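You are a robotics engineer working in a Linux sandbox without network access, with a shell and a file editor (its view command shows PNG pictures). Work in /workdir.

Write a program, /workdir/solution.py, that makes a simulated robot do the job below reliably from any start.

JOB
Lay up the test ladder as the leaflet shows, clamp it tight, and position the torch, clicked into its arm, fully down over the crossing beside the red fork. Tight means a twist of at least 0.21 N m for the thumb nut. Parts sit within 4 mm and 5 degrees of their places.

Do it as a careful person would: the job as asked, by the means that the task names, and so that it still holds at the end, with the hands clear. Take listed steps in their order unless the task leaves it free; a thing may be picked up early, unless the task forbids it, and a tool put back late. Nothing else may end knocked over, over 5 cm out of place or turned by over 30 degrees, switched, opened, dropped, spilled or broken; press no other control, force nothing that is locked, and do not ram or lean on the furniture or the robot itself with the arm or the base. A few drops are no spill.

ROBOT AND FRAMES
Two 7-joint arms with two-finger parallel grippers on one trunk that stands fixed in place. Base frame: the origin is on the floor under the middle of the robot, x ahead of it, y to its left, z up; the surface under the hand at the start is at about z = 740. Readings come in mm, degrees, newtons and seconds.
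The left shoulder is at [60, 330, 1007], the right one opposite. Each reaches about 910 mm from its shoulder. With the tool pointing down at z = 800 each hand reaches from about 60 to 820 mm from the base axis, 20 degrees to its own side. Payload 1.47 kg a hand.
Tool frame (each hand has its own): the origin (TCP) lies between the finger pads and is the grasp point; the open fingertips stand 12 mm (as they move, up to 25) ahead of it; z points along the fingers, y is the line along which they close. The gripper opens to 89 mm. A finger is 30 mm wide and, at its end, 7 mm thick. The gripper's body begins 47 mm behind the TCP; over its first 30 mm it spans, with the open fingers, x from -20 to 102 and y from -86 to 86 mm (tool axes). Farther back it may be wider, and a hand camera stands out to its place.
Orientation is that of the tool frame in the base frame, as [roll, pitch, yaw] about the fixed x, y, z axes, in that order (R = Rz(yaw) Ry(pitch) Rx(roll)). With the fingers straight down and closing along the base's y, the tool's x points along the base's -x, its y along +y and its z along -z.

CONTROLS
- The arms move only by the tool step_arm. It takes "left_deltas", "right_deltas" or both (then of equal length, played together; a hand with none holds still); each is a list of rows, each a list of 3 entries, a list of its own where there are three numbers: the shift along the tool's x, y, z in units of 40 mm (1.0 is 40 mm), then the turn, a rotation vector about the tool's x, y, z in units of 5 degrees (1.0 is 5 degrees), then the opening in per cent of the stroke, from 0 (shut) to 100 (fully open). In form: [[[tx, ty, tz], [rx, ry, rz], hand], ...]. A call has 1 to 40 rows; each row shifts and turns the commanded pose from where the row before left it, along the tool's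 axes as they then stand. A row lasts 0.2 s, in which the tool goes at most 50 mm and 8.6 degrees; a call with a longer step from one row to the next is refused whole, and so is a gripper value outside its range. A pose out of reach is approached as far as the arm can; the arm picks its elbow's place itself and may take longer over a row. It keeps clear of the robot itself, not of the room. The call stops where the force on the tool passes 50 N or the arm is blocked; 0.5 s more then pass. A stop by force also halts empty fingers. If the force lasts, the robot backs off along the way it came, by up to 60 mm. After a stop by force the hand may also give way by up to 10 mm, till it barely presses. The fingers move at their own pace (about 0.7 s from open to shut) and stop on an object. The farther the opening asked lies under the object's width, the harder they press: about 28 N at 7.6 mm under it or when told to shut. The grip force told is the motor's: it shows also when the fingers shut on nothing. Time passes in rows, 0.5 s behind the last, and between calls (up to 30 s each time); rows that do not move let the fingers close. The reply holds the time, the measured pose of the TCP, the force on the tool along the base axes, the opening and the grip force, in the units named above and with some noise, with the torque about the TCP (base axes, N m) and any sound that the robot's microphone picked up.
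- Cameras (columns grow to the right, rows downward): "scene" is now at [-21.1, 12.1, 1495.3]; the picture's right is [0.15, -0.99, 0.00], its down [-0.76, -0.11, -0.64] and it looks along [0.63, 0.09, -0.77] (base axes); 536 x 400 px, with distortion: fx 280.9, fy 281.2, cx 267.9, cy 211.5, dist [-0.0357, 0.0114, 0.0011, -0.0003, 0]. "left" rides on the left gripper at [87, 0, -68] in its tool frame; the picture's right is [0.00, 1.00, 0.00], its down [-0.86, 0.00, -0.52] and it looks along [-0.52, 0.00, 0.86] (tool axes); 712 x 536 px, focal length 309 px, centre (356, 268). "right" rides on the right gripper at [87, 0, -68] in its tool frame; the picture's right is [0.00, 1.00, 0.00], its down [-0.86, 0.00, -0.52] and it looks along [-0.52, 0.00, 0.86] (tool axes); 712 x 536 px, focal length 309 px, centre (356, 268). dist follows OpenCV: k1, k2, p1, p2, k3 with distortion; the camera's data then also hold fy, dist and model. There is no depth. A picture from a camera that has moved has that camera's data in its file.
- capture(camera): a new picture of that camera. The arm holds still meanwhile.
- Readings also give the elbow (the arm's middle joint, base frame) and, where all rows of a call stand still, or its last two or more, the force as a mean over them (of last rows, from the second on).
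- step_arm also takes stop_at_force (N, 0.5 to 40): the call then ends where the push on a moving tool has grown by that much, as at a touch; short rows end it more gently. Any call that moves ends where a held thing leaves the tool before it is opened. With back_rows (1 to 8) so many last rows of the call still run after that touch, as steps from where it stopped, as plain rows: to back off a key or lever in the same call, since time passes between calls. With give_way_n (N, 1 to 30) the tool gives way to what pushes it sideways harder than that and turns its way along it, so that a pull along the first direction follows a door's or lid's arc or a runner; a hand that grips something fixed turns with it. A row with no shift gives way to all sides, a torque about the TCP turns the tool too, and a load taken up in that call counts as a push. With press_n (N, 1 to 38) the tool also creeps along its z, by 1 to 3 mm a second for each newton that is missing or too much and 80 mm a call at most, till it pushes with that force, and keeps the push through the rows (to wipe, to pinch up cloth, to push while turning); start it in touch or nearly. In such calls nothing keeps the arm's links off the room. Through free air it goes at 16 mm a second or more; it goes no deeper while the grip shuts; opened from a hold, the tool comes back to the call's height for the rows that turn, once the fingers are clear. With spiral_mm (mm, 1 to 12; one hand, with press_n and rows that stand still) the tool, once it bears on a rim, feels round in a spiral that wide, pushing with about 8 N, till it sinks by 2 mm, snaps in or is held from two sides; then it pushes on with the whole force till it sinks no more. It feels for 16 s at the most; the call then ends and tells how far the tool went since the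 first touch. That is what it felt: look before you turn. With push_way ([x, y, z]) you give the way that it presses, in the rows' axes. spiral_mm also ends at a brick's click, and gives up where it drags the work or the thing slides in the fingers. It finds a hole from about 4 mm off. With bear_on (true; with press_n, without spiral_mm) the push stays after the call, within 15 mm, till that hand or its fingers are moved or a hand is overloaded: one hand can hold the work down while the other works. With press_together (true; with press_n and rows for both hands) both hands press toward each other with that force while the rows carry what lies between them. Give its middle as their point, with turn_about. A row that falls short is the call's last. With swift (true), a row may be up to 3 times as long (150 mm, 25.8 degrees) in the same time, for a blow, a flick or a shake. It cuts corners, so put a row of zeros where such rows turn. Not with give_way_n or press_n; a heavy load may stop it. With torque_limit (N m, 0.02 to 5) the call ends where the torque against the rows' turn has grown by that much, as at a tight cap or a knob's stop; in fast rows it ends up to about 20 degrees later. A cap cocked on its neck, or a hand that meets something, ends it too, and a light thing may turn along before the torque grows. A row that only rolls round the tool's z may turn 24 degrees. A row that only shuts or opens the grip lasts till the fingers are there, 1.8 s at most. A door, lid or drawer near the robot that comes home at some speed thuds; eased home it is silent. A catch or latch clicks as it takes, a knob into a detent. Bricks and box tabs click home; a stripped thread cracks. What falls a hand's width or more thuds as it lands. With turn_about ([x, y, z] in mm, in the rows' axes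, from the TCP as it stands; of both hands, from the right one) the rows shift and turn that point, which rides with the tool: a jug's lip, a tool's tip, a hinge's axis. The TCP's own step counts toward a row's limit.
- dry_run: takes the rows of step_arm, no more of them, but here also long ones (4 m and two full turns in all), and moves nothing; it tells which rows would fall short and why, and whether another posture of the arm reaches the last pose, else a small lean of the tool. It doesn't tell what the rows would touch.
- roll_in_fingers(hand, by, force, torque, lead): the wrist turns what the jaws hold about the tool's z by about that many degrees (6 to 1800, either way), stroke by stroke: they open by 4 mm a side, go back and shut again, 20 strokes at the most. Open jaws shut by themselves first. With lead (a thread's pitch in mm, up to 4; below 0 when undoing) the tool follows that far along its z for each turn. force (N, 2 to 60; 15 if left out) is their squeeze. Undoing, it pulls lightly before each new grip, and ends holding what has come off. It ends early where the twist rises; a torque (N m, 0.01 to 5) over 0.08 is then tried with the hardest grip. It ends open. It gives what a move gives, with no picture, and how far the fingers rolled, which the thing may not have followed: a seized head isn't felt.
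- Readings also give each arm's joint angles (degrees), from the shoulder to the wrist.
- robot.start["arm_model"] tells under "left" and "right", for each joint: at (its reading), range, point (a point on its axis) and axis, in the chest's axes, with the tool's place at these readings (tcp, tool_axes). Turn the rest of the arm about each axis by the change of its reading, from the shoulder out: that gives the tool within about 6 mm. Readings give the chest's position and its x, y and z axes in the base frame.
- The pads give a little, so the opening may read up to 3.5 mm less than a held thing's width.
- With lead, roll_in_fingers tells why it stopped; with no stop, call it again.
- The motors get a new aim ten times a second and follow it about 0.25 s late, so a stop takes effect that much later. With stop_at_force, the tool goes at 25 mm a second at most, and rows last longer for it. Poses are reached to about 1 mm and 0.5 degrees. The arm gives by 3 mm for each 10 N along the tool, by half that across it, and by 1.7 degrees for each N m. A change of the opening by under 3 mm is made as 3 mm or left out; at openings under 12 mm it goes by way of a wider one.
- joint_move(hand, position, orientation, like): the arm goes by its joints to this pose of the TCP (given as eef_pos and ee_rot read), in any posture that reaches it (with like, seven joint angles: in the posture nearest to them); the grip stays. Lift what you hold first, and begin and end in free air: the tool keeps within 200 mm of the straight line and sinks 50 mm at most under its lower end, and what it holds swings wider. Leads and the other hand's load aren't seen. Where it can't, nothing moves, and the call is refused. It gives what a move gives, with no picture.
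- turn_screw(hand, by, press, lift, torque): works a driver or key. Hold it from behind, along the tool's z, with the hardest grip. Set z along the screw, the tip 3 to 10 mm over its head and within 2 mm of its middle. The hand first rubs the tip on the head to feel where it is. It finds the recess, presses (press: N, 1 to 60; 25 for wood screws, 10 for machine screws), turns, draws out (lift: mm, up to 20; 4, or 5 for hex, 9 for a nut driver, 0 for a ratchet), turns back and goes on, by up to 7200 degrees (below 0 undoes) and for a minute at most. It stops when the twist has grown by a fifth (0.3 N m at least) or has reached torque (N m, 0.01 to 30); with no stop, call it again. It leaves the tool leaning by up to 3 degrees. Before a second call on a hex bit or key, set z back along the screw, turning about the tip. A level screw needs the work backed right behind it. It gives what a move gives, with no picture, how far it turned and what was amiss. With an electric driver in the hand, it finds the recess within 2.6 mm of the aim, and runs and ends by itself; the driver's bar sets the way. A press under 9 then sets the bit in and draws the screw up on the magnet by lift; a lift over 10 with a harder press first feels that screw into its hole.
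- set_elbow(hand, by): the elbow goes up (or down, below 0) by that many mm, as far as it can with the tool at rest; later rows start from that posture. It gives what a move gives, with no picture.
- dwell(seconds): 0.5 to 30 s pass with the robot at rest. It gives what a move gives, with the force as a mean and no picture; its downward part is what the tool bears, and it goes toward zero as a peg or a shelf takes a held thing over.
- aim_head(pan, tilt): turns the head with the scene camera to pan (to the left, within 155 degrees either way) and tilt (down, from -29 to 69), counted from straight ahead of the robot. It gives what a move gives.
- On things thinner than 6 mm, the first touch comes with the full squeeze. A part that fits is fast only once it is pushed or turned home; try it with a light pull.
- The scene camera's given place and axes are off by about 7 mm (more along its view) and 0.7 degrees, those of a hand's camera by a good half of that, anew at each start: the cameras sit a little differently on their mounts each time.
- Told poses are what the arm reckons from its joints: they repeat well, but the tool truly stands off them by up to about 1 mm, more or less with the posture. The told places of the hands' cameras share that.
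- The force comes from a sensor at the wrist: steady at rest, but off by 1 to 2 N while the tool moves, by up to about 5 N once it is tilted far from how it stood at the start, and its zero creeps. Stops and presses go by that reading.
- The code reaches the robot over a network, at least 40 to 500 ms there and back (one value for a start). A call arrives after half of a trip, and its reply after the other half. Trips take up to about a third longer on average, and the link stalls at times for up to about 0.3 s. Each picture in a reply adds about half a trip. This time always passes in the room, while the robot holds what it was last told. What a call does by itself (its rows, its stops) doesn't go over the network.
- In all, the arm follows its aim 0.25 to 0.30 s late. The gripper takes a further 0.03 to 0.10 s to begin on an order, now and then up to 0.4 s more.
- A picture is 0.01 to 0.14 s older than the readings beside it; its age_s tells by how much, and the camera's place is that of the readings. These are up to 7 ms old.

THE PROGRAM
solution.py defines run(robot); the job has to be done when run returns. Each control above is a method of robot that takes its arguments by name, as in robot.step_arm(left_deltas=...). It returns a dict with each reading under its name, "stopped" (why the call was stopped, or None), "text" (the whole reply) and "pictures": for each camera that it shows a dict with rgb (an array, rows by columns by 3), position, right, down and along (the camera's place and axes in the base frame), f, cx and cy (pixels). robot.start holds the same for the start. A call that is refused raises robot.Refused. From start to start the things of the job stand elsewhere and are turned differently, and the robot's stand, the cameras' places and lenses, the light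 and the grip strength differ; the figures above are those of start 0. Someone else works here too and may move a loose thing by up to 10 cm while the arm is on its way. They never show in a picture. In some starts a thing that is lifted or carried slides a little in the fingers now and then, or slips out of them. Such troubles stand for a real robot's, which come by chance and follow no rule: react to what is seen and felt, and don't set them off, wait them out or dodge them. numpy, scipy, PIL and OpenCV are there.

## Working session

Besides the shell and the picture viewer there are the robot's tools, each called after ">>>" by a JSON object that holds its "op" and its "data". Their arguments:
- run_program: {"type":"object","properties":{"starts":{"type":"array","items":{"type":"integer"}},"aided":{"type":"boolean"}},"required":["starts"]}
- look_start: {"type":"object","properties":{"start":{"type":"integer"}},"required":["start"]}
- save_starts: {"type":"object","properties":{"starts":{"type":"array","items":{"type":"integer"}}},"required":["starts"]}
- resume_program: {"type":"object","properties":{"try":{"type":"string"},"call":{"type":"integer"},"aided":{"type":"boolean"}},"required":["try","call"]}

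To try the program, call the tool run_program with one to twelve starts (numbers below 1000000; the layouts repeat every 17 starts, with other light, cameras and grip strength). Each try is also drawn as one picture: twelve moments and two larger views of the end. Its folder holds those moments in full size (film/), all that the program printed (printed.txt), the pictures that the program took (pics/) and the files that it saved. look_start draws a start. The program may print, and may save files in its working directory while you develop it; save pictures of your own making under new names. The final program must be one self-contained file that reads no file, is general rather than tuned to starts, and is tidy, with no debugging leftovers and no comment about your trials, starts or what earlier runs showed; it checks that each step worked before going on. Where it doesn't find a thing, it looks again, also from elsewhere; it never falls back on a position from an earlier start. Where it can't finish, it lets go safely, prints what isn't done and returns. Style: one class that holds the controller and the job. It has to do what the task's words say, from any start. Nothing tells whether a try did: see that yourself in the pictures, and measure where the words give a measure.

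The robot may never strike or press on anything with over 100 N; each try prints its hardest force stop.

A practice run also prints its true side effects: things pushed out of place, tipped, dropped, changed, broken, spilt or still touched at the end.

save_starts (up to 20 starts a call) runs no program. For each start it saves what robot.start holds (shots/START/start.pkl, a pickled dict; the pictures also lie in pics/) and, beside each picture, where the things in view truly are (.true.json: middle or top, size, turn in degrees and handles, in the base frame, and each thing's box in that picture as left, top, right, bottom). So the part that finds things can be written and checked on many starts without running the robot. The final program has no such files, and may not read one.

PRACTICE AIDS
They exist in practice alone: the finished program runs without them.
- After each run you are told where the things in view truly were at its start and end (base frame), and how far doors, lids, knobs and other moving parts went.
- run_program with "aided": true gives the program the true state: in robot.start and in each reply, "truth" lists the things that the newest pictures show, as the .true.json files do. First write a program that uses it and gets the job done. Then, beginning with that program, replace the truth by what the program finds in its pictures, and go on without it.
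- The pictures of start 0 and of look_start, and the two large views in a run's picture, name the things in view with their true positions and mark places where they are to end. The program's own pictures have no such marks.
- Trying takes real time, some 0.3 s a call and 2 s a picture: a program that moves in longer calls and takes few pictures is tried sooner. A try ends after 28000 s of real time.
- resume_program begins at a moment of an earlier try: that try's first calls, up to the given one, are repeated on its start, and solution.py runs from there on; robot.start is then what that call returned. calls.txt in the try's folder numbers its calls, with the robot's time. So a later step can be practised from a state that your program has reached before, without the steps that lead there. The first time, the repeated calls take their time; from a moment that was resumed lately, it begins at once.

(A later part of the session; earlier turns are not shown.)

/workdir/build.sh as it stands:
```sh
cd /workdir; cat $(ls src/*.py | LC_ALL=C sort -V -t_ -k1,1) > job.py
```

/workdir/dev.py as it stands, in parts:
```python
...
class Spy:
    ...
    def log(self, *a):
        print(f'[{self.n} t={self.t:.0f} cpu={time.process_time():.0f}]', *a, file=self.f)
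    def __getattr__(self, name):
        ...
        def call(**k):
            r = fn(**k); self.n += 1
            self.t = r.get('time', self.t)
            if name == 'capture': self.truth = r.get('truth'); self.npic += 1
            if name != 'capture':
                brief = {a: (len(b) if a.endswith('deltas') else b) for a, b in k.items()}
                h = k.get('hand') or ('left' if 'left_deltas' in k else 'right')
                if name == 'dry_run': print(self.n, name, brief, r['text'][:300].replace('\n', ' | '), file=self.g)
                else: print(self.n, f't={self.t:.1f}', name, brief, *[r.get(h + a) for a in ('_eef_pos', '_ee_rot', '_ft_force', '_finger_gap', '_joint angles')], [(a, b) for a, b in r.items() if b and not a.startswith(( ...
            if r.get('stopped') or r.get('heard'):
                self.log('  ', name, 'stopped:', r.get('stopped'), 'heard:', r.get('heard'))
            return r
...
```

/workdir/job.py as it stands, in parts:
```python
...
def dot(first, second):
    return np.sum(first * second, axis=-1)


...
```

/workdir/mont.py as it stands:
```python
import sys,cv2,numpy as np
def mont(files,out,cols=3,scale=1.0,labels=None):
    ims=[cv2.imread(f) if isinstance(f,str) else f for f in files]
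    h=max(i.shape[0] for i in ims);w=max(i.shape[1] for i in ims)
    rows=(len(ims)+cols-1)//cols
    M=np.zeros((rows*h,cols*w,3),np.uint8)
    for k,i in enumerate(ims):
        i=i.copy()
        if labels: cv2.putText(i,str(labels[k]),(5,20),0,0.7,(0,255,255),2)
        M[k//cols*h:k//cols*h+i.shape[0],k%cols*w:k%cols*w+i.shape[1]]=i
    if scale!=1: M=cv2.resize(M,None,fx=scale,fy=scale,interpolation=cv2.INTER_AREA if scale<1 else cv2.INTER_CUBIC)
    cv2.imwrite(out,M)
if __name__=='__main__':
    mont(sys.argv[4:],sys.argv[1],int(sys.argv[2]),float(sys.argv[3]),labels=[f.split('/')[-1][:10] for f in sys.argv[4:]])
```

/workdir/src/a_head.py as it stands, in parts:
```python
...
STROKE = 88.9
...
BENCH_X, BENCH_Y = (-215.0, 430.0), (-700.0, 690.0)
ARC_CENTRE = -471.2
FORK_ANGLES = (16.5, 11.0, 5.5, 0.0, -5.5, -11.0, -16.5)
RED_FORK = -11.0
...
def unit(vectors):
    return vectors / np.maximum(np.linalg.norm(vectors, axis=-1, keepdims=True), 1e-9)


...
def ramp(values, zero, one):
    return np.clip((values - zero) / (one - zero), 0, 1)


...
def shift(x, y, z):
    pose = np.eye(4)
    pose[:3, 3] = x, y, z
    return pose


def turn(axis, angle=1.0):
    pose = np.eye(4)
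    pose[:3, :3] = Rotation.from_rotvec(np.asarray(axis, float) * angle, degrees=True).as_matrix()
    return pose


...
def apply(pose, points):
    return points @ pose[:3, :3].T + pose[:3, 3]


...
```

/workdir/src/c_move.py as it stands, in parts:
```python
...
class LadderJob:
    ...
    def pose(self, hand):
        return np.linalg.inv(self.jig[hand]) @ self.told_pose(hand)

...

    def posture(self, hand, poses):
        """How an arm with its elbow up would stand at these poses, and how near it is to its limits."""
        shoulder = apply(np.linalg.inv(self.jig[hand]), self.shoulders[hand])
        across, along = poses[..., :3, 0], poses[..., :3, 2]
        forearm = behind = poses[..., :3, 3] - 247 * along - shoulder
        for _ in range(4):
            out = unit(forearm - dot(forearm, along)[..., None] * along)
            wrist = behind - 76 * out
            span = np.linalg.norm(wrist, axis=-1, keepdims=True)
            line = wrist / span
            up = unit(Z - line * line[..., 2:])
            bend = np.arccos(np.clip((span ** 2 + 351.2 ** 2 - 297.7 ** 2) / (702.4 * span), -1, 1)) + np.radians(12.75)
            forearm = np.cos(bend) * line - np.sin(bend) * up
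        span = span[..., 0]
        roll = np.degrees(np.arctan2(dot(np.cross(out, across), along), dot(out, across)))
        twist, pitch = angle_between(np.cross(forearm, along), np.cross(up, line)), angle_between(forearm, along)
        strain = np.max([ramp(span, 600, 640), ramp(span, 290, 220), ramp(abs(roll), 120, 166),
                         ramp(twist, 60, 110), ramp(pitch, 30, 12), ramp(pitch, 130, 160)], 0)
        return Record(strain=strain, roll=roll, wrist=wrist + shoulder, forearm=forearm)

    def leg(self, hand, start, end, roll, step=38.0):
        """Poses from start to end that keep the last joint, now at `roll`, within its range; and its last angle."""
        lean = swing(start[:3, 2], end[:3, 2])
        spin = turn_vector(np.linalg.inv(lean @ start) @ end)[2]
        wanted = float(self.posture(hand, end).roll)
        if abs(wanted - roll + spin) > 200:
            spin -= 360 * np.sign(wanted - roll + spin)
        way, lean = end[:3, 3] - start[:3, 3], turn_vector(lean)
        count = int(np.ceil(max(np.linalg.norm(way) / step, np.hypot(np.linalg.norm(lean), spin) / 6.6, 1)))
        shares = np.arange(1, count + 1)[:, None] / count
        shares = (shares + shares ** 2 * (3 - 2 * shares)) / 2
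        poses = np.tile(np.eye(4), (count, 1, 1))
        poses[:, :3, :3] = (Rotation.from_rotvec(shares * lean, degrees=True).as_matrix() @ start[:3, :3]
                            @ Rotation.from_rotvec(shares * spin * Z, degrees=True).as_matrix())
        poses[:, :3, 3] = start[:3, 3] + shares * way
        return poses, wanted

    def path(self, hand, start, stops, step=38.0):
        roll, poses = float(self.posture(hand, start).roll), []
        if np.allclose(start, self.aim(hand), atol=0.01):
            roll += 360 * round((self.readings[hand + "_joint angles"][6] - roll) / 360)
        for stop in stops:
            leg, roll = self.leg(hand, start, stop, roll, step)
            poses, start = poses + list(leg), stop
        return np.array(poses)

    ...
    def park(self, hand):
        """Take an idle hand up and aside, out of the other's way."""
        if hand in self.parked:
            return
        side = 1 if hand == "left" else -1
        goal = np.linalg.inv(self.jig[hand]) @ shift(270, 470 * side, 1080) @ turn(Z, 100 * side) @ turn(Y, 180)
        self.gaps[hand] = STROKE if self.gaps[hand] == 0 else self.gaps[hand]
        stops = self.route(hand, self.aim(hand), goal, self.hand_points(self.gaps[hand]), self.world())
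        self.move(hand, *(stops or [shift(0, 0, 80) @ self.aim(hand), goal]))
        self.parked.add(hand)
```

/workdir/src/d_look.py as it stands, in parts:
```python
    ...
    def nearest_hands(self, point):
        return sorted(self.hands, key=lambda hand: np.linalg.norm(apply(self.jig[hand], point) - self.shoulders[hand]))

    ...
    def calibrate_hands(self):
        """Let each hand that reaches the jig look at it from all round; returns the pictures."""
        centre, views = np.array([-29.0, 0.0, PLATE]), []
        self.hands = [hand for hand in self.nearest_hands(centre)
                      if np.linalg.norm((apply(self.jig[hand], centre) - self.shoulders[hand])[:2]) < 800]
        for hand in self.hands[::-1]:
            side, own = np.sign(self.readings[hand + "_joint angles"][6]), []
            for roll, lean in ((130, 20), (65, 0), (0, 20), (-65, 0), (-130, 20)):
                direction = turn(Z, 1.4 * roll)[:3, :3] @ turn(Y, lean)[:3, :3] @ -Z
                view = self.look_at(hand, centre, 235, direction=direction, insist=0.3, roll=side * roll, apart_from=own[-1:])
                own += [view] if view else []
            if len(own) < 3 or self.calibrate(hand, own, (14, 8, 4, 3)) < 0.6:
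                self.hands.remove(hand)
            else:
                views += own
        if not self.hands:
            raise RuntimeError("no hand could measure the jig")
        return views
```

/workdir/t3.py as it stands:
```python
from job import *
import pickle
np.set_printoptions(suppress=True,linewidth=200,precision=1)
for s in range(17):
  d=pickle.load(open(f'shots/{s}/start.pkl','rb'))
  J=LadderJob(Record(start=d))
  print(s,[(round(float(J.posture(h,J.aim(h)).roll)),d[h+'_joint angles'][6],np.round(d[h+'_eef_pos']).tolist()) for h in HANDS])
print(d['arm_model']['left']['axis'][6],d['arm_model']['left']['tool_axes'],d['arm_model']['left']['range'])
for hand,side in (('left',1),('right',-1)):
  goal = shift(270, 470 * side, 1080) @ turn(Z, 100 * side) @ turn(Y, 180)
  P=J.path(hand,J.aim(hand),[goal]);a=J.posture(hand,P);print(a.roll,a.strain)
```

```bash
cd /workdir; sed -i 's/roll = np.degrees(np.arctan2(dot(np.cross(out, across), along), dot(out, across)))/roll = np.degrees(np.arctan2(dot(np.cross(across, out), along), dot(out, across)))/' src/c_move.py
python3 - <<'EOF'
s=open('src/c_move.py').read()
s=s.replace('''    def posture(self, hand, poses):''','''    def wrist_angle(self, hand):
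        """The last joint's angle, counted about the way back along the tool."""
        model = self.robot.start["arm_model"][hand]
        return -self.readings[hand + "_joint angles"][6] * np.sign(np.dot(model["axis"][6], model["tool_axes"][2]))

    def posture(self, hand, poses):''')
s=s.replace('(self.readings[hand + "_joint angles"][6] - roll)','(self.wrist_angle(hand) - roll)')
open('src/c_move.py','w').write(s)
s=open('src/d_look.py').read()
s=s.replace('self.readings[hand + "_joint angles"][6]','self.wrist_angle(hand)')
open('src/d_look.py','w').write(s)
EOF
sh build.sh; python3 t3.py | tail -6; grep -n "joint angles" job.py
```

```text
14 [(-159, -143.1, [422.0, 190.0, 1016.0]), (144, -141.3, [379.0, -99.0, 1072.0])]
15 [(-144, -140.8, [380.0, 97.0, 1064.0]), (167, -139.7, [383.0, -260.0, 1113.0])]
16 [(-162, -137.7, [408.0, 220.0, 1081.0]), (151, -149.7, [498.0, -86.0, 1097.0])]
[-0.0008, 0.0008, 1.0] [[-1.0, -0.0027, -0.0008], [-0.0027, 1.0, -0.0008], [0.0008, -0.0008, -1.0]] [[-175.0, 175.0], [-116.0, 118.0], [-175.0, 175.0], [-3.0, 181.0], [-175.0, 175.0], [-95.0, 178.0], [-175.0, 175.0]]
[-159.8 -156.7 -153.1 -149.1 -145.  -140.9 -136.9 -133.1 -129.5 -126.3 -123.4 -120.9 -118.6 -116.7 -115.  -113.7] [0.9 0.8 0.7 0.6 0.5 0.5 0.4 0.3 0.2 0.1 0.1 0.  0.  0.  0.  0. ]
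[148.1 144.7 140.8 136.7 132.4 128.2 124.3 120.8 118.  116.  114.6 113.9 113.6 113.6 113.7 113.7] [0.6 0.5 0.5 0.4 0.3 0.2 0.1 0.  0.  0.  0.  0.  0.  0.  0.  0. ]
462:        return -self.readings[hand + "_joint angles"][6] * np.sign(np.dot(model["axis"][6], model["tool_axes"][2]))
```

>>> {"op": "run_program", "data": {"starts": [1,3], "aided": true}}

```text
start 1: the program ran to its end; ended at 34 s after 18 calls; force stops 0; side effects: none; picture: runs/018_start1/film.png
truly, at the start (base frame, mm): locating pin middle [594.0, 119.0, 763.0], turned 53.0 degrees; locating pin middle [246.0, -55.0, 763.0], turned 103.0 degrees; locating pin middle [225.0, -308.0, 763.0], turned -133.0 degrees; locating pin middle [575.0, -145.0, 763.0], turned 56.0 degrees; long curved bar middle [390.0, 165.0, 759.0], turned 0.0 degrees; short curved bar middle [390.0, 108.0, 759.0], turned 0.0 degrees; ladder rung middle [220.0, -561.0, 754.0], turned 2.0 degrees; ladder rung middle [264.0, -606.0, 756.0], turned -4.0 degrees; ladder rung middle [306.0, -618.0, 756.0], turned -6.0 degrees; ladder rung middle [352.0, -612.0, 756.0], turned -6.0 degrees; ladder rung middle [384.0, -628.0, 756.0], turned 0.0 degrees; ladder rung middle [422.0, -624.0, 756.0], turned -1.0 degrees; ladder rung middle [492.0, -627.0, 744.0], turned -8.0 degrees; clamp strap middle [390.0, 46.0, 757.0], turned 0.0 degrees; thumb nut middle [555.0, -551.0, 748.0], turned 120.0 degrees; thumb nut middle [554.0, -479.0, 748.0], turned 167.0 degrees
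truly, at the end (base frame, mm): locating pin middle [594.0, 119.0, 763.0], turned 53.0 degrees; locating pin middle [246.0, -55.0, 763.0], turned 103.0 degrees; locating pin middle [225.0, -308.0, 763.0], turned -133.0 degrees; locating pin middle [575.0, -145.0, 763.0], turned 56.0 degrees; long curved bar middle [390.0, 165.0, 759.0], turned 0.0 degrees; short curved bar middle [390.0, 108.0, 759.0], turned 0.0 degrees; ladder rung middle [220.0, -561.0, 754.0], turned 2.0 degrees; ladder rung middle [264.0, -606.0, 756.0], turned -4.0 degrees; ladder rung middle [306.0, -618.0, 756.0], turned -6.0 degrees; ladder rung middle [352.0, -612.0, 756.0], turned -6.0 degrees; ladder rung middle [384.0, -628.0, 756.0], turned 0.0 degrees; ladder rung middle [422.0, -624.0, 756.0], turned -1.0 degrees; ladder rung middle [492.0, -627.0, 744.0], turned -8.0 degrees; clamp strap middle [390.0, 46.0, 757.0], turned 0.0 degrees; thumb nut middle [554.0, -479.0, 748.0], turned 167.0 degrees; tacking torch middle [535.0, -370.0, 837.0], turned -90.0 degrees
FAILED

start 3: the program ran to its end; ended at 84 s after 58 calls; force stops 0; side effects: none; picture: runs/018_start3/film.png
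truly, at the start (base frame, mm): locating pin middle [605.0, 460.0, 758.0], turned -123.0 degrees; locating pin middle [669.0, 675.0, 763.0], turned -57.0 degrees; locating pin middle [650.0, 356.0, 763.0], turned -100.0 degrees; locating pin middle [597.0, 598.0, 763.0], turned -54.0 degrees; long curved bar middle [490.0, 965.0, 759.0], turned 0.0 degrees; short curved bar middle [429.0, 1047.0, 747.0], turned -170.0 degrees; ladder rung middle [322.0, 265.0, 752.0], turned -6.0 degrees; ladder rung middle [379.0, 147.0, 756.0], turned 3.0 degrees; ladder rung middle [411.0, 147.0, 756.0], turned -4.0 degrees; ladder rung middle [447.0, 158.0, 756.0], turned 3.0 degrees; ladder rung middle [491.0, 155.0, 756.0], turned -3.0 degrees; ladder rung middle [527.0, 156.0, 756.0], turned -4.0 degrees; ladder rung middle [685.0, 243.0, 744.0], turned -32.0 degrees; clamp strap middle [490.0, 847.0, 757.0], turned 0.0 degrees; thumb nut middle [472.0, 545.0, 768.0], turned 123.0 degrees; thumb nut middle [522.0, 641.0, 768.0], turned 53.0 degrees
truly, at the end (base frame, mm): long curved bar middle [490.0, 965.0, 759.0], turned 0.0 degrees; short curved bar middle [429.0, 1047.0, 747.0], turned -170.0 degrees; ladder rung middle [322.0, 265.0, 752.0], turned -6.0 degrees; ladder rung middle [379.0, 147.0, 756.0], turned 3.0 degrees; ladder rung middle [411.0, 147.0, 756.0], turned -4.0 degrees; ladder rung middle [447.0, 158.0, 756.0], turned 3.0 degrees; ladder rung middle [491.0, 155.0, 756.0], turned -3.0 degrees; ladder rung middle [527.0, 156.0, 756.0], turned -4.0 degrees; ladder rung middle [685.0, 243.0, 744.0], turned -32.0 degrees; clamp strap middle [490.0, 847.0, 757.0], turned 0.0 degrees; thumb nut middle [472.0, 545.0, 768.0], turned 123.0 degrees; jig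 arm middle [564.0, 282.0, 892.0], slid to 0.0 (shut 0.0, open 100.0); jig mast middle [555.0, 318.0, 848.0], turned to 0.0 degrees (shut 0.0, open 110.0); short spacer bar middle [480.0, -481.0, 757.0], turned 0.0 degrees; short spacer bar middle [480.0, -526.0, 757.0], turned 0.0 degrees; rusty stirrup middle [405.0, -655.0, 756.0], turned 0.0 degrees
truly, parts that move: jig mast turns from 0 (shut) to 110 (open) degrees: 0 at the start, 0 to 0 on the way, 0 at the end; jig arm slides from 0 (shut) to 100 (open) mm: 0 at the start, 0 to 0 on the way, 0 at the end; jig carriage slides from 0 (shut) to 40 (open) mm: -0 at the start, -0 to -0 on the way, -0 at the end
```

```bash
cd /workdir; for s in 1 3; do cat runs/018_start$s/log.txt | cut -c1-200; done; tail -5 runs/018_start1/trace.txt | cut -c1-400
```

```text
[0 t=0 cpu=3] cal left 1 0.89 [ 394.8 -220.6   -0.1] [ 0.02 -0.01 -0.36] [-0.1 -0.  -0. ] [ 0.5  -0.44 -0.07]
[5 t=14 cpu=3] pic 0 left [-102.   -0.  983.] [ 0.51 -0.   -0.86] J [47, 37, 19, 76, -12, 70, -114]
[8 t=17 cpu=3] pic 1 left [ 19.  36. 987.] [-0.11  0.3  -0.95] J [34, 23, 13, 100, 15, 58, -62]
[11 t=21 cpu=3] pic 2 left [109. -36. 946.] [-0.57  0.15 -0.81] J [49, 40, 2, 76, 19, 64, 2]
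[14 t=23 cpu=3] pic 3 left [-13.   1. 994.] [-0.51  0.   -0.86] J [73, 27, -8, 88, 4, 65, 64]
[17 t=26 cpu=3] pic 4 left [-68. 101. 968.] [-0.26 -0.44 -0.86] J [83, 24, -19, 98, 9, 59, 121]
[17 t=26 cpu=8] cal left 5 0.87 [ 401.8 -219.8    1.2] [-0.01 -0.53  0.37] [-0.2 -2.6 -3.1] [-0.    0.07 -0.67]
[18 t=34 cpu=8]    step_arm stopped: stopped in row 15 (left hand): the arm was blocked (forearm on something outside); the commanded pose is now the measured one heard: None
[18 t=34 cpu=8] Traceback (most recent call last):
  File "solution.py", line 15, in run
    J.find_jig(); J.calibrate_hands(); spy.log('hands',J.hands); J.survey()
                  ~~~~~~~~~~~~~~~~~^^
  File "/workdir/job.py", line 746, in calibrate_hands
    view = self.look_at(hand, centre, 235, direction=direction, insist=0.3, roll=side * roll, apart_from=own[-1:])
  File "/workdir/job.py", line 670, in look_at
    self.park(other_hand(hand))
    ~~~~~~~~~^^^^^^^^^^^^^^^^^^
  File "/workdir/job.py", line 615, in park
    self.move(hand, *(stops or [shift(0, 0, 80) @ self.aim(hand), goal]))
    ~~~~~~~~~^^^^^^^^^^^^^^^^^^^^^^^^^^^^^^^^^^^^^^^^^^^^^^^^^^^^^^^^^^^^
  File "/workdir/job.py", line 531, in move
    raise RuntimeError(f"the {hand} hand was stopped: {stopped}")
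RuntimeError: the left hand was stopped: stopped in row 15 (left hand): the arm was blocked (forearm on something outside); the commanded pose is now the measured one

[18 t=34 cpu=8] end
[0 t=0 cpu=3] cal left 1 0.89 [486.9 582.7   3.5] [ 0.   -0.01 -0.14] [ 0.1 -0.2  0.3] [ 0.18 -0.01 -0.01]
[4 t=9 cpu=3] pic 0 left [-97.  25. 983.] [ 0.49 -0.18 -0.86] J [-45, 5, 14, 119, -1, 56, 130]
[7 t=13 cpu=3] pic 1 left [ 39.  76. 971.] [-0.29 -0.31 -0.91] J [-43, 17, 21, 109, -25, 65, 70]
[10 t=18 cpu=3] pic 2 left [ 63. -55. 968.] [-0.48 -0.18 -0.86] J [-49, -1, 27, 129, 1, 52, -3]
[13 t=21 cpu=3] pic 3 left [-64.  52. 986.] [-0.32 -0.2  -0.93] J [-59, -5, 6, 134, 22, 56, -66]
[16 t=25 cpu=3] pic 4 left [-100.  -81.  968.] [-0.09  0.51 -0.86] J [-49, -8, 9, 136, 1, 52, -121]
[16 t=25 cpu=7] cal left 5 0.87 [500.3 579.7  -0. ] [-0.02 -0.49 -0.12] [-1.2  3.8  6.5] [ 0.14 -0.24 -0.16]
[16 t=25 cpu=7] hands ['left']
[19 t=32 cpu=7] pic 5 left [-145.   -7.  976.] [-0.25  0.45 -0.86] J [-60, -10, 8, 137, 2, 52, -114]
[22 t=35 cpu=7] pic 6 left [-129. -113.  942.] [-0.09  0.51 -0.86] J [-50, -14, 13, 147, 5, 46, -121]
[25 t=41 cpu=8] pic 7 left [-31. 393. 974.] [-0.19 -0.13 -0.97] J [-59, 39, -2, 81, 9, 43, -26]
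[28 t=44 cpu=8] pic 8 left [ 55. 327. 942.] [-0.28  0.03 -0.96] J [-54, 41, 1, 82, 3, 39, -36]
[31 t=47 cpu=8] pic 9 left [128. 285. 967.] [-0.28  0.03 -0.96] J [-46, 43, 0, 75, 1, 44, -27]
[34 t=51 cpu=8] pic 10 left [ 70. 386. 942.] [ 0.29 -0.44 -0.85] J [-61, 53, 12, 66, 29, 45, -14]
[37 t=54 cpu=8] pic 11 left [178.  84. 976.] [-0.48 -0.17 -0.86] J [-33, 31, 4, 84, -2, 65, -9]
[40 t=58 cpu=8] pic 12 left [231.  -5. 948.] [-0.49  0.43 -0.76] J [-26, 35, 6, 83, -24, 58, -28]
[43 t=61 cpu=8] pic 13 left [ 180. -172.  975.] [-0.48  0.18 -0.86] J [-25, 18, 16, 104, -6, 58, -27]
[46 t=64 cpu=9] pic 14 left [ 259. -243.  941.] [-0.39  0.34 -0.86] J [-18, 37, 18, 81, -12, 63, -38]
[49 t=69 cpu=9] pic 15 left [ 173. -433.  965.] [-0.08  0.51 -0.86] J [-14, 31, 30, 90, -17, 63, -60]
[52 t=75 cpu=9] pic 16 left [ 209. -328.  965.] [-0.4  -0.33 -0.86] J [4, 28, 10, 92, -5, 61, 56]
[55 t=79 cpu=9] pic 17 left [ -83. -373.  975.] [-0.4  -0.33 -0.86] J [11, -23, 20, 148, 9, 54, 64]
[58 t=83 cpu=10] pic 18 left [ -71. -267.  942.] [-0.09 -0.51 -0.86] J [-3, -14, 18, 147, 6, 46, 91]
[58 t=83 cpu=10] end
12 dry_run {'left_deltas': 7} every row is in reach
13 t=23.2 step_arm {'left_deltas': 8} [295.4, -219.4, 926.4] [179.8, 0.1, -0.4] [0.0, -0.3, 0.1] 88.9 [73.3, 26.7, -8.3, 88.2, 4.2, 65.2, 63.8] [("left joints allow a turn about the tool's z of", [250.0, -120.0])]
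15 dry_run {'left_deltas': 10} every row is in reach
16 t=26.3 step_arm {'left_deltas': 11} [283.8, -193.8, 899.9] [-179.9, 0.1, 59.6] [0.0, -0.1, 0.0] 88.9 [83.2, 23.6, -19.2, 98.5, 8.9, 59.3, 120.6] [("left joints allow a turn about the tool's z of", [310.0, -60.0])]
18 t=34.4 step_arm {'left_deltas': 23} [275.2, 230.2, 1014.4] [-180.0, 0.0, -29.8] [0.4, 0.4, -0.2] 88.9 [72.6, -60.6, -30.3, 146.6, -26.0, 90.2, 26.7] [('stopped', 'stopped in row 15 (left hand): the arm was blocked (forearm on something outside); the commanded pose is now the measured one'), ("left joints allow a turn about the tool's z of", [270.0, -240.0]), ('hardest press of base, trunk or ar
```

```bash
cd /workdir; tail -1 runs/018_start1/trace.txt | cut -c380-900; ls runs/018_start1/film; python3 mont.py v/m.png 2 1.2 shots/1/pics/000_scene.png runs/018_start1/film/$(ls runs/018_start1/film | tail -3 | head -1) shots/12/pics/000_scene.png shots/8/pics/000_scene.png
```

```text
 of base, trunk or arm so far', '40 N'), ('stops so far', 1), ('stopped in row 15 (left hand)', 'the arm was blocked (forearm on something outside); the commanded pose is now the measured one')]
00_0s.png
01_0s.png
02_11s.png
03_11s.png
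04_17s.png
05_17s.png
06_23s.png
07_23s.png
08_34s.png
09_34s.png
10_34s.png
11_34s.png
```

View /workdir/v/m.png

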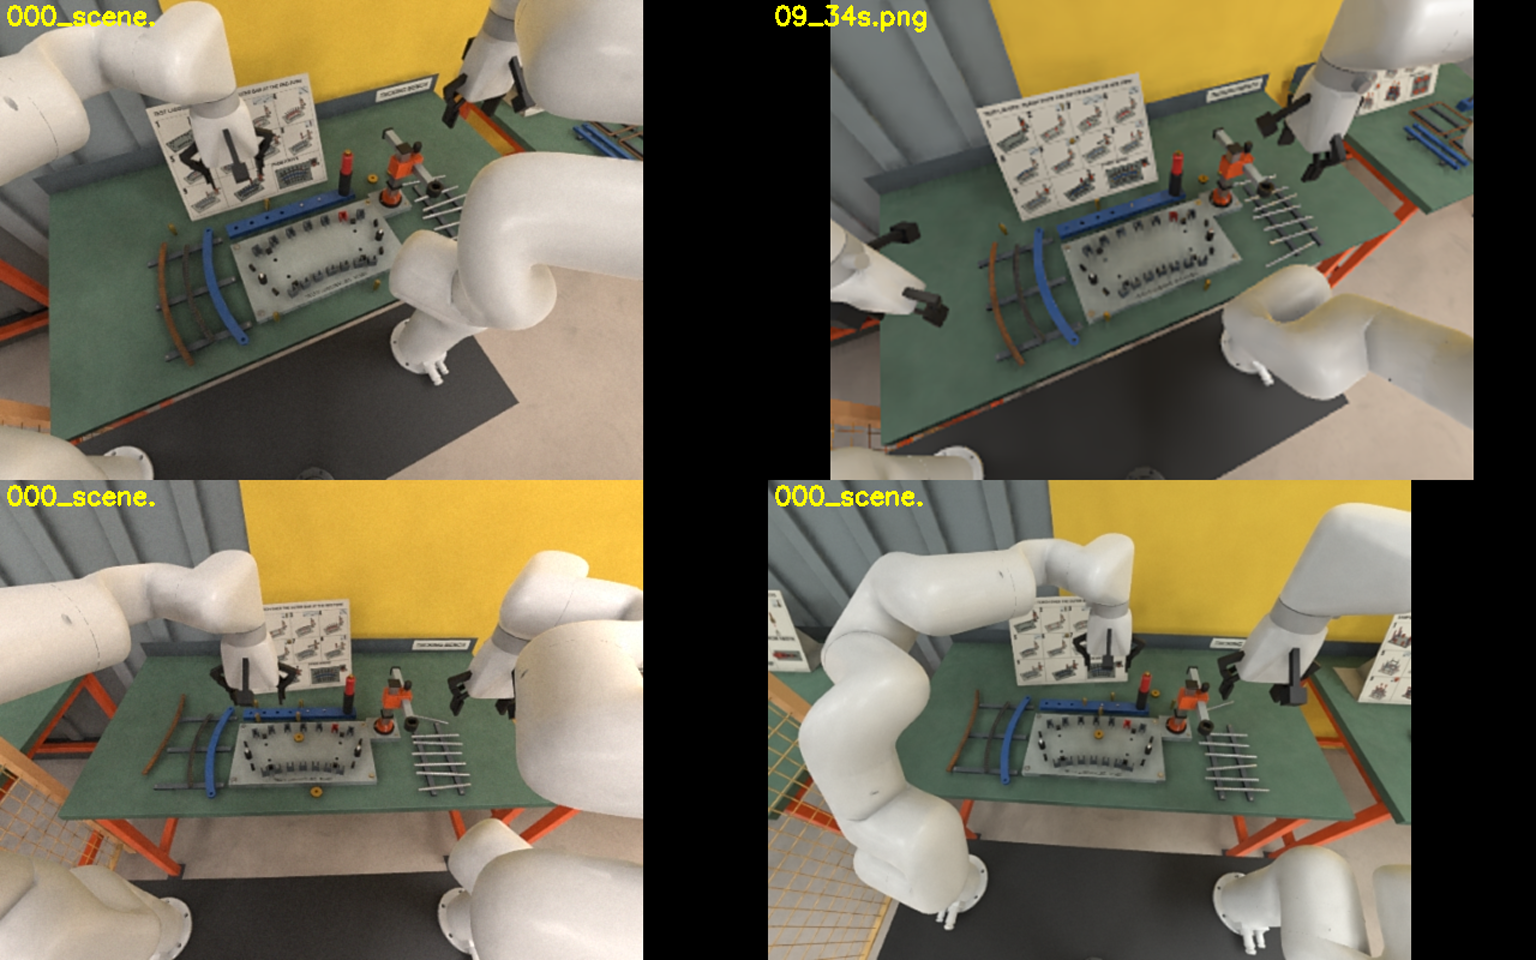

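```bash
cd /workdir; cp solution.py sol_survey.py; cat > solution.py <<'EOF'
import sys; sys.path.insert(0,'/workdir')
from dev import *
def run(robot):
    print(robot.start['left_elbow'], robot.start['right_elbow'])
    for pan,tilt in ((60,35),(110,35),(155,35),(-60,35),(-120,35),(0,20)):
        robot.aim_head(pan=pan,tilt=tilt); robot.capture(camera='scene')
EOF
```

```text
(no output)
```

>>> {"op": "run_program", "data": {"starts": [1,8]}}

```text
start 1: the program ran to its end; ended at 14 s after 12 calls; force stops 0; side effects: none; picture: runs/019_start1/film.png
truly, at the start (base frame, mm): locating pin middle [594.0, 119.0, 763.0], turned 53.0 degrees; locating pin middle [246.0, -55.0, 763.0], turned 103.0 degrees; locating pin middle [225.0, -308.0, 763.0], turned -133.0 degrees; locating pin middle [575.0, -145.0, 763.0], turned 56.0 degrees; long curved bar middle [390.0, 165.0, 759.0], turned 0.0 degrees; short curved bar middle [390.0, 108.0, 759.0], turned 0.0 degrees; ladder rung middle [220.0, -561.0, 754.0], turned 2.0 degrees; ladder rung middle [264.0, -606.0, 756.0], turned -4.0 degrees; ladder rung middle [306.0, -618.0, 756.0], turned -6.0 degrees; ladder rung middle [352.0, -612.0, 756.0], turned -6.0 degrees; ladder rung middle [384.0, -628.0, 756.0], turned 0.0 degrees; ladder rung middle [422.0, -624.0, 756.0], turned -1.0 degrees; ladder rung middle [492.0, -627.0, 744.0], turned -8.0 degrees; clamp strap middle [390.0, 46.0, 757.0], turned 0.0 degrees; thumb nut middle [555.0, -551.0, 748.0], turned 120.0 degrees; thumb nut middle [554.0, -479.0, 748.0], turned 167.0 degrees
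truly, at the end (base frame, mm): locating pin middle [594.0, 119.0, 763.0], turned 53.0 degrees; locating pin middle [225.0, -308.0, 763.0], turned -133.0 degrees; locating pin middle [575.0, -145.0, 763.0], turned 56.0 degrees; long curved bar middle [390.0, 165.0, 759.0], turned 0.0 degrees; short curved bar middle [390.0, 108.0, 759.0], turned 0.0 degrees; ladder rung middle [220.0, -561.0, 754.0], turned 2.0 degrees; ladder rung middle [264.0, -606.0, 756.0], turned -4.0 degrees; ladder rung middle [306.0, -618.0, 756.0], turned -6.0 degrees; ladder rung middle [352.0, -612.0, 756.0], turned -6.0 degrees; ladder rung middle [384.0, -628.0, 756.0], turned 0.0 degrees; ladder rung middle [422.0, -624.0, 756.0], turned -1.0 degrees; ladder rung middle [492.0, -627.0, 744.0], turned -8.0 degrees; clamp strap middle [390.0, 46.0, 757.0], turned 0.0 degrees; thumb nut middle [555.0, -551.0, 748.0], turned 120.0 degrees; thumb nut middle [554.0, -479.0, 748.0], turned 167.0 degrees; tacking torch middle [535.0, -370.0, 837.0], turned -90.0 degrees
[169.9, 243.9, 1270.0] [29.0, -263.1, 1294.8]

start 8: the program ran to its end; ended at 17 s after 12 calls; force stops 0; side effects: none; picture: runs/019_start8/film.png
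truly, at the start (base frame, mm): locating pin middle [600.0, 17.0, 763.0], turned 33.0 degrees; locating pin middle [649.0, -233.0, 763.0], turned 124.0 degrees; locating pin middle [669.0, -22.0, 763.0], turned -120.0 degrees; locating pin middle [635.0, 75.0, 765.0], turned -90.0 degrees; long curved bar middle [523.0, 465.0, 754.0], turned -178.0 degrees; short curved bar middle [490.0, 358.0, 759.0], turned 0.0 degrees; ladder rung middle [341.0, -394.0, 756.0], turned 1.0 degrees; ladder rung middle [372.0, -373.0, 756.0], turned 1.0 degrees; ladder rung middle [412.0, -382.0, 756.0], turned 8.0 degrees; ladder rung middle [453.0, -390.0, 756.0], turned 0.0 degrees; ladder rung middle [494.0, -377.0, 756.0], turned -1.0 degrees; ladder rung middle [533.0, -383.0, 756.0], turned 1.0 degrees; ladder rung middle [663.0, -390.0, 744.0], turned 23.0 degrees; clamp strap middle [490.0, 296.0, 757.0], turned 0.0 degrees; thumb nut middle [498.0, 19.0, 768.0], turned 71.0 degrees; thumb nut middle [709.0, -178.0, 748.0], turned -82.0 degrees
truly, at the end (base frame, mm): locating pin middle [600.0, 17.0, 763.0], turned 33.0 degrees; locating pin middle [649.0, -233.0, 763.0], turned 124.0 degrees; locating pin middle [669.0, -22.0, 763.0], turned -120.0 degrees; locating pin middle [635.0, 75.0, 765.0], turned -90.0 degrees; long curved bar middle [523.0, 465.0, 754.0], turned -178.0 degrees; short curved bar middle [490.0, 358.0, 759.0], turned 0.0 degrees; ladder rung middle [341.0, -394.0, 756.0], turned 1.0 degrees; ladder rung middle [372.0, -373.0, 756.0], turned 1.0 degrees; ladder rung middle [412.0, -382.0, 756.0], turned 8.0 degrees; ladder rung middle [453.0, -390.0, 756.0], turned 0.0 degrees; ladder rung middle [494.0, -377.0, 756.0], turned -1.0 degrees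; ladder rung middle [533.0, -383.0, 756.0], turned 1.0 degrees; ladder rung middle [663.0, -390.0, 744.0], turned 23.0 degrees; clamp strap middle [490.0, 296.0, 757.0], turned 0.0 degrees; thumb nut middle [498.0, 19.0, 768.0], turned 71.0 degrees; thumb nut middle [709.0, -178.0, 748.0], turned -82.0 degrees
[203.9, 266.0, 1258.8] [41.0, -511.1, 1242.0]
```

```bash
cd /workdir; ls runs/019_start1/pics; python3 mont.py v/m.png 3 1 runs/019_start1/pics/00[1-6]*_scene.png runs/019_start8/pics/00[1-6]*_scene.png
```

```text
000_left.json
000_left.png
000_right.json
000_right.png
000_scene.json
000_scene.png
002_scene.json
002_scene.png
004_scene.json
004_scene.png
006_scene.json
006_scene.png
008_scene.json
008_scene.png
010_scene.json
010_scene.png
012_scene.json
012_scene.png
```

View /workdir/v/m.png

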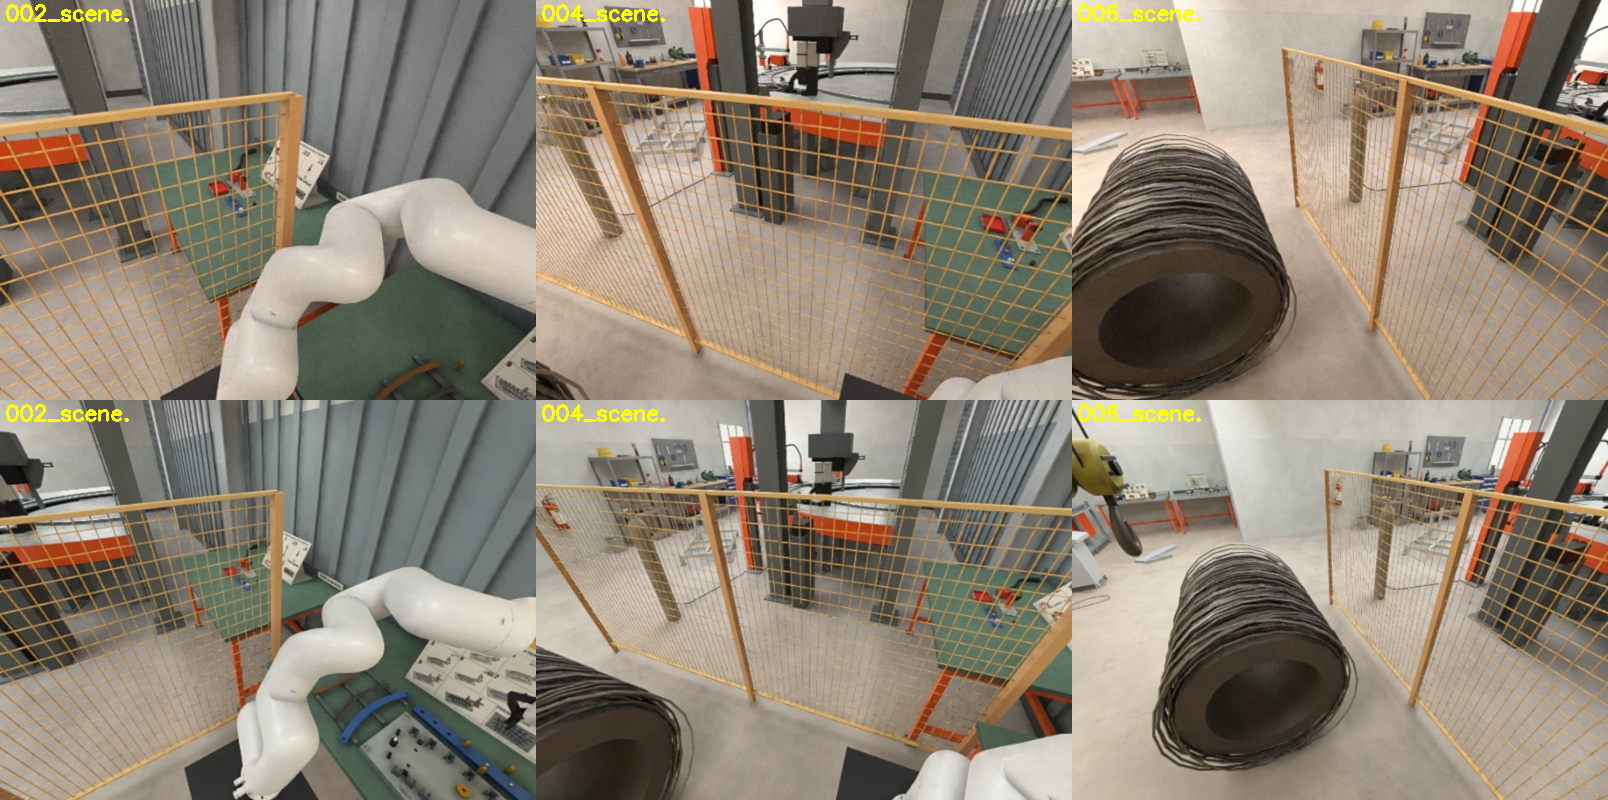

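```bash
cd /workdir; cat > t4.py <<'EOF'
import json,cv2,numpy as np
np.set_printoptions(suppress=True,precision=0)
def ray(run,n,uv,O):
    d=json.load(open(f'runs/{run}/pics/{n:03d}_scene.json'))
    K=np.array([[d['f'],0,d['cx']],[0,d.get('fy',d['f']),d['cy']],[0,0,1]])
    p=cv2.undistortPoints(np.array([[uv]],float),K,np.array(d.get('dist') or [0,0,0,0,0.]))[0,0]
    r=p[0]*np.array(d['right'])+p[1]*np.array(d['down'])+d['along']
    return np.array(d['position'])-O, r/np.linalg.norm(r)
def tri(*R):
    A=sum(np.eye(3)-np.outer(r,r) for o,r in R);b=sum((np.eye(3)-np.outer(r,r))@o for o,r in R)
    p=np.linalg.solve(A,b);return p,[np.linalg.norm(np.cross(p-o,r)).round() for o,r in R]
O1=np.array([394,-220,0]);O8=np.array([494,30,0])
a,b='019_start1','019_start8'
print(tri(ray(a,2,(297,95),O1),ray(b,2,(281,92),O8)))
print(tri(ray(a,4,(64,88),O1),ray(b,4,(172,93),O8)))
for run,n,uv,O in ((a,4,(160,352),O1),(b,4,(216,304),O8),(a,6,(226,208),O1),(b,4,(80,251),O8),(a,4,(300,396),O1),(b,4,(380,338),O8)):
    o,r=ray(run,n,uv,O);print(o-r*o[2]/r[2])
EOF
python3 t4.py;  python3 mont.py v/m.png 3 1 runs/019_start1/pics/0{08,10,12}_scene.png runs/019_start8/pics/0{08,10,12}_scene.png
```

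```text
(array([ -79.,  795., 1400.]), [np.float64(13.0), np.float64(13.0)])
(array([-1302.,   846.,  1388.]), [np.float64(6.0), np.float64(6.0)])
[-1371.   843.     0.]
[-1322.   857.     0.]
[-2778.   835.     0.]
[-2810.   893.     0.]
[-573.  899.    0.]
[-191.  999.    0.]
```

View /workdir/v/m.png

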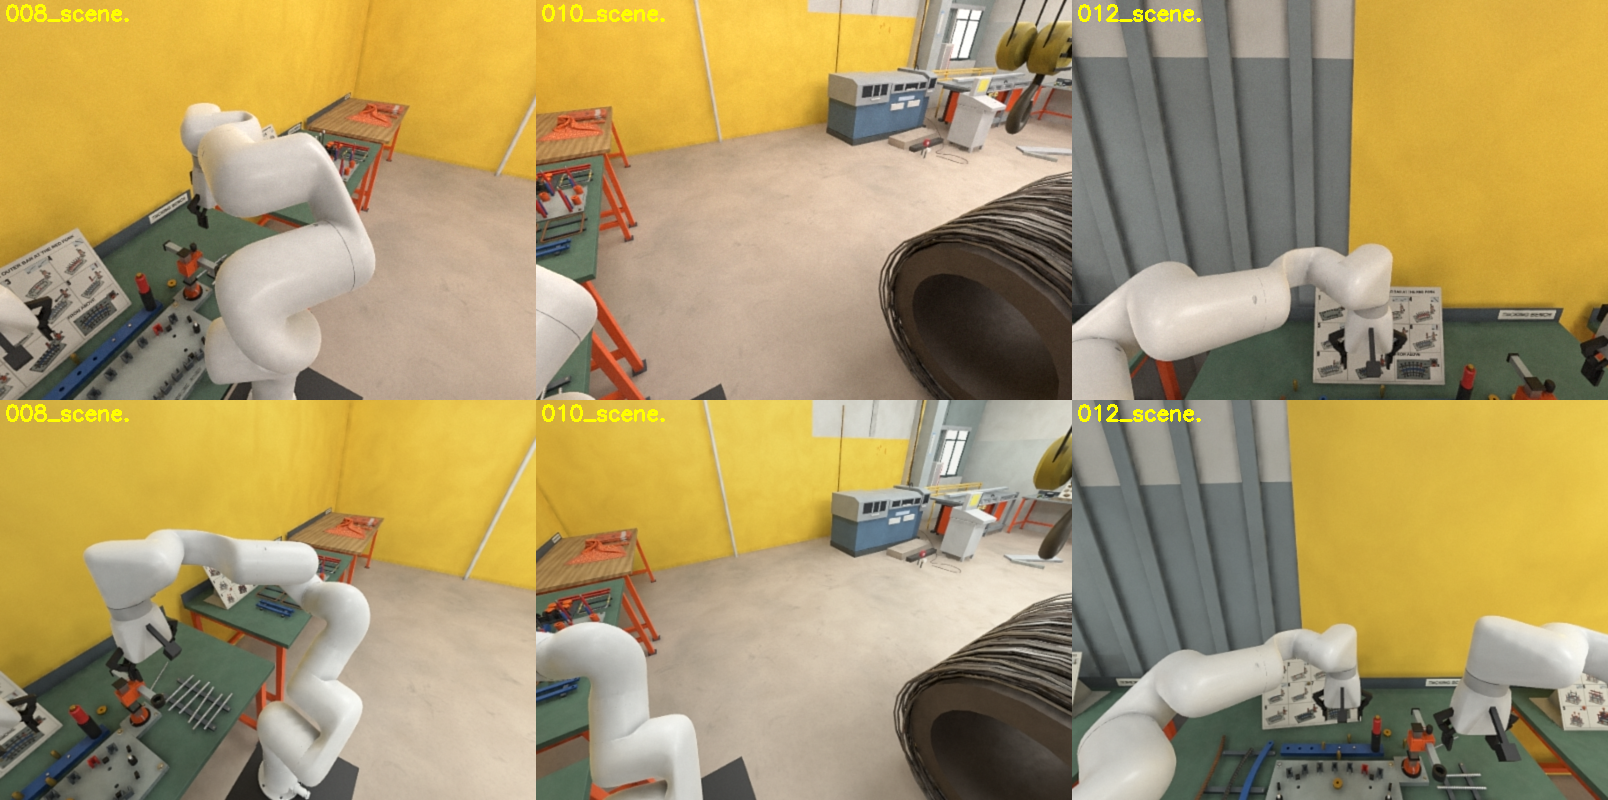

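```bash
cd /workdir
python3 - <<'EOF'
s=open('src/c_move.py').read()
s=s.replace('''        span = span[..., 0]
''','''        span, elbow = span[..., 0], wrist - 351.2 * forearm
        back, free = -dot(elbow[..., :2], unit(wrist[..., :2])), FENCE - shoulder[1]
''')
s=s.replace('''ramp(pitch, 30, 12), ramp(pitch, 130, 160)], 0)''','''ramp(pitch, 30, 12), ramp(pitch, 130, 160),
                         ramp(back, free - 160, free - 90)], 0)''')
s=s.replace('''        poses[:, :3, 3] = start[:3, 3] + shares * way
''','''        poses[:, :3, 3] = start[:3, 3] + shares * way
        if np.linalg.norm(way[:2]) > 150:
            shoulder = self.shoulder(hand)[:2]
            first, last = (np.linalg.norm(pose[:2, 3] - shoulder) for pose in (start, end))
            poses[:, :2, 3] = shoulder + unit(poses[:, :2, 3] - shoulder) * (first + shares * (last - first))
''')
s=s.replace('''        shoulder = apply(np.linalg.inv(self.jig[hand]), self.shoulders[hand])
''','''        shoulder = self.shoulder(hand)
''')
s=s.replace('''    def wrist_angle(self''','''    def shoulder(self, hand):
        return apply(np.linalg.inv(self.jig[hand]), self.shoulders[hand])

    def wrist_angle(self''')
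s=s.replace('''        count = int(np.ceil(max(np.linalg.norm(way) / step,''','''        length = np.linalg.norm(way) * (1 + 0.3 * ramp(np.linalg.norm(way[:2]), 150, 800))
        count = int(np.ceil(max(length / step,''')
old=s[s.index('        side = 1 if hand == "left" else -1\n        goal'):s.index('        self.gaps[hand] = STROKE if')]
s=s.replace(old,'''        side, shoulder = (1 if hand == "left" else -1), self.shoulder(hand)
        heading = side * max(12.0, np.degrees(np.arctan2(620 - side * shoulder[1], -shoulder[0])))
        goal = shift(*shoulder[:2], 1060) @ turn(Z, heading) @ shift(410, 0, 0) @ turn(Z, 100 * side) @ turn(Y, 180)
''')
open('src/c_move.py','w').write(s)
s=open('src/a_head.py').read()
s=s.replace('ARC_CENTRE = -471.2\n','FENCE = 800.0\nARC_CENTRE = -471.2\n')
open('src/a_head.py','w').write(s)
s=open('src/d_look.py').read()
s=s.replace('np.linalg.norm(apply(self.jig[hand], point) - self.shoulders[hand])','np.linalg.norm(point - self.shoulder(hand))')
s=s.replace('np.linalg.norm((apply(self.jig[hand], centre) - self.shoulders[hand])[:2])','np.linalg.norm((centre - self.shoulder(hand))[:2])')
open('src/d_look.py','w').write(s)
s=open('dev.py').read()
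s=s.replace("'_joint angles')]","'_joint angles', '_elbow')]")
open('dev.py','w').write(s)
EOF
sh build.sh; cp sol_survey.py solution.py; python3 t3.py | tail -3
```

```text
[-0.0008, 0.0008, 1.0] [[-1.0, -0.0027, -0.0008], [-0.0027, 1.0, -0.0008], [0.0008, -0.0008, -1.0]] [[-175.0, 175.0], [-116.0, 118.0], [-175.0, 175.0], [-3.0, 181.0], [-175.0, 175.0], [-95.0, 178.0], [-175.0, 175.0]]
[-159.8 -156.7 -153.1 -149.1 -145.  -140.9 -136.9 -133.1 -129.5 -126.3 -123.4 -120.9 -118.6 -116.7 -115.  -113.7] [0.9 0.8 0.7 0.6 0.5 0.5 0.4 0.3 0.2 0.1 0.1 0.  0.  0.  0.  0. ]
[148.1 144.7 140.8 136.7 132.4 128.2 124.3 120.8 118.  116.  114.6 113.9 113.6 113.6 113.7 113.7] [0.6 0.5 0.5 0.4 0.3 0.2 0.1 0.  0.  0.  0.  0.  0.  0.  0.  0. ]
```

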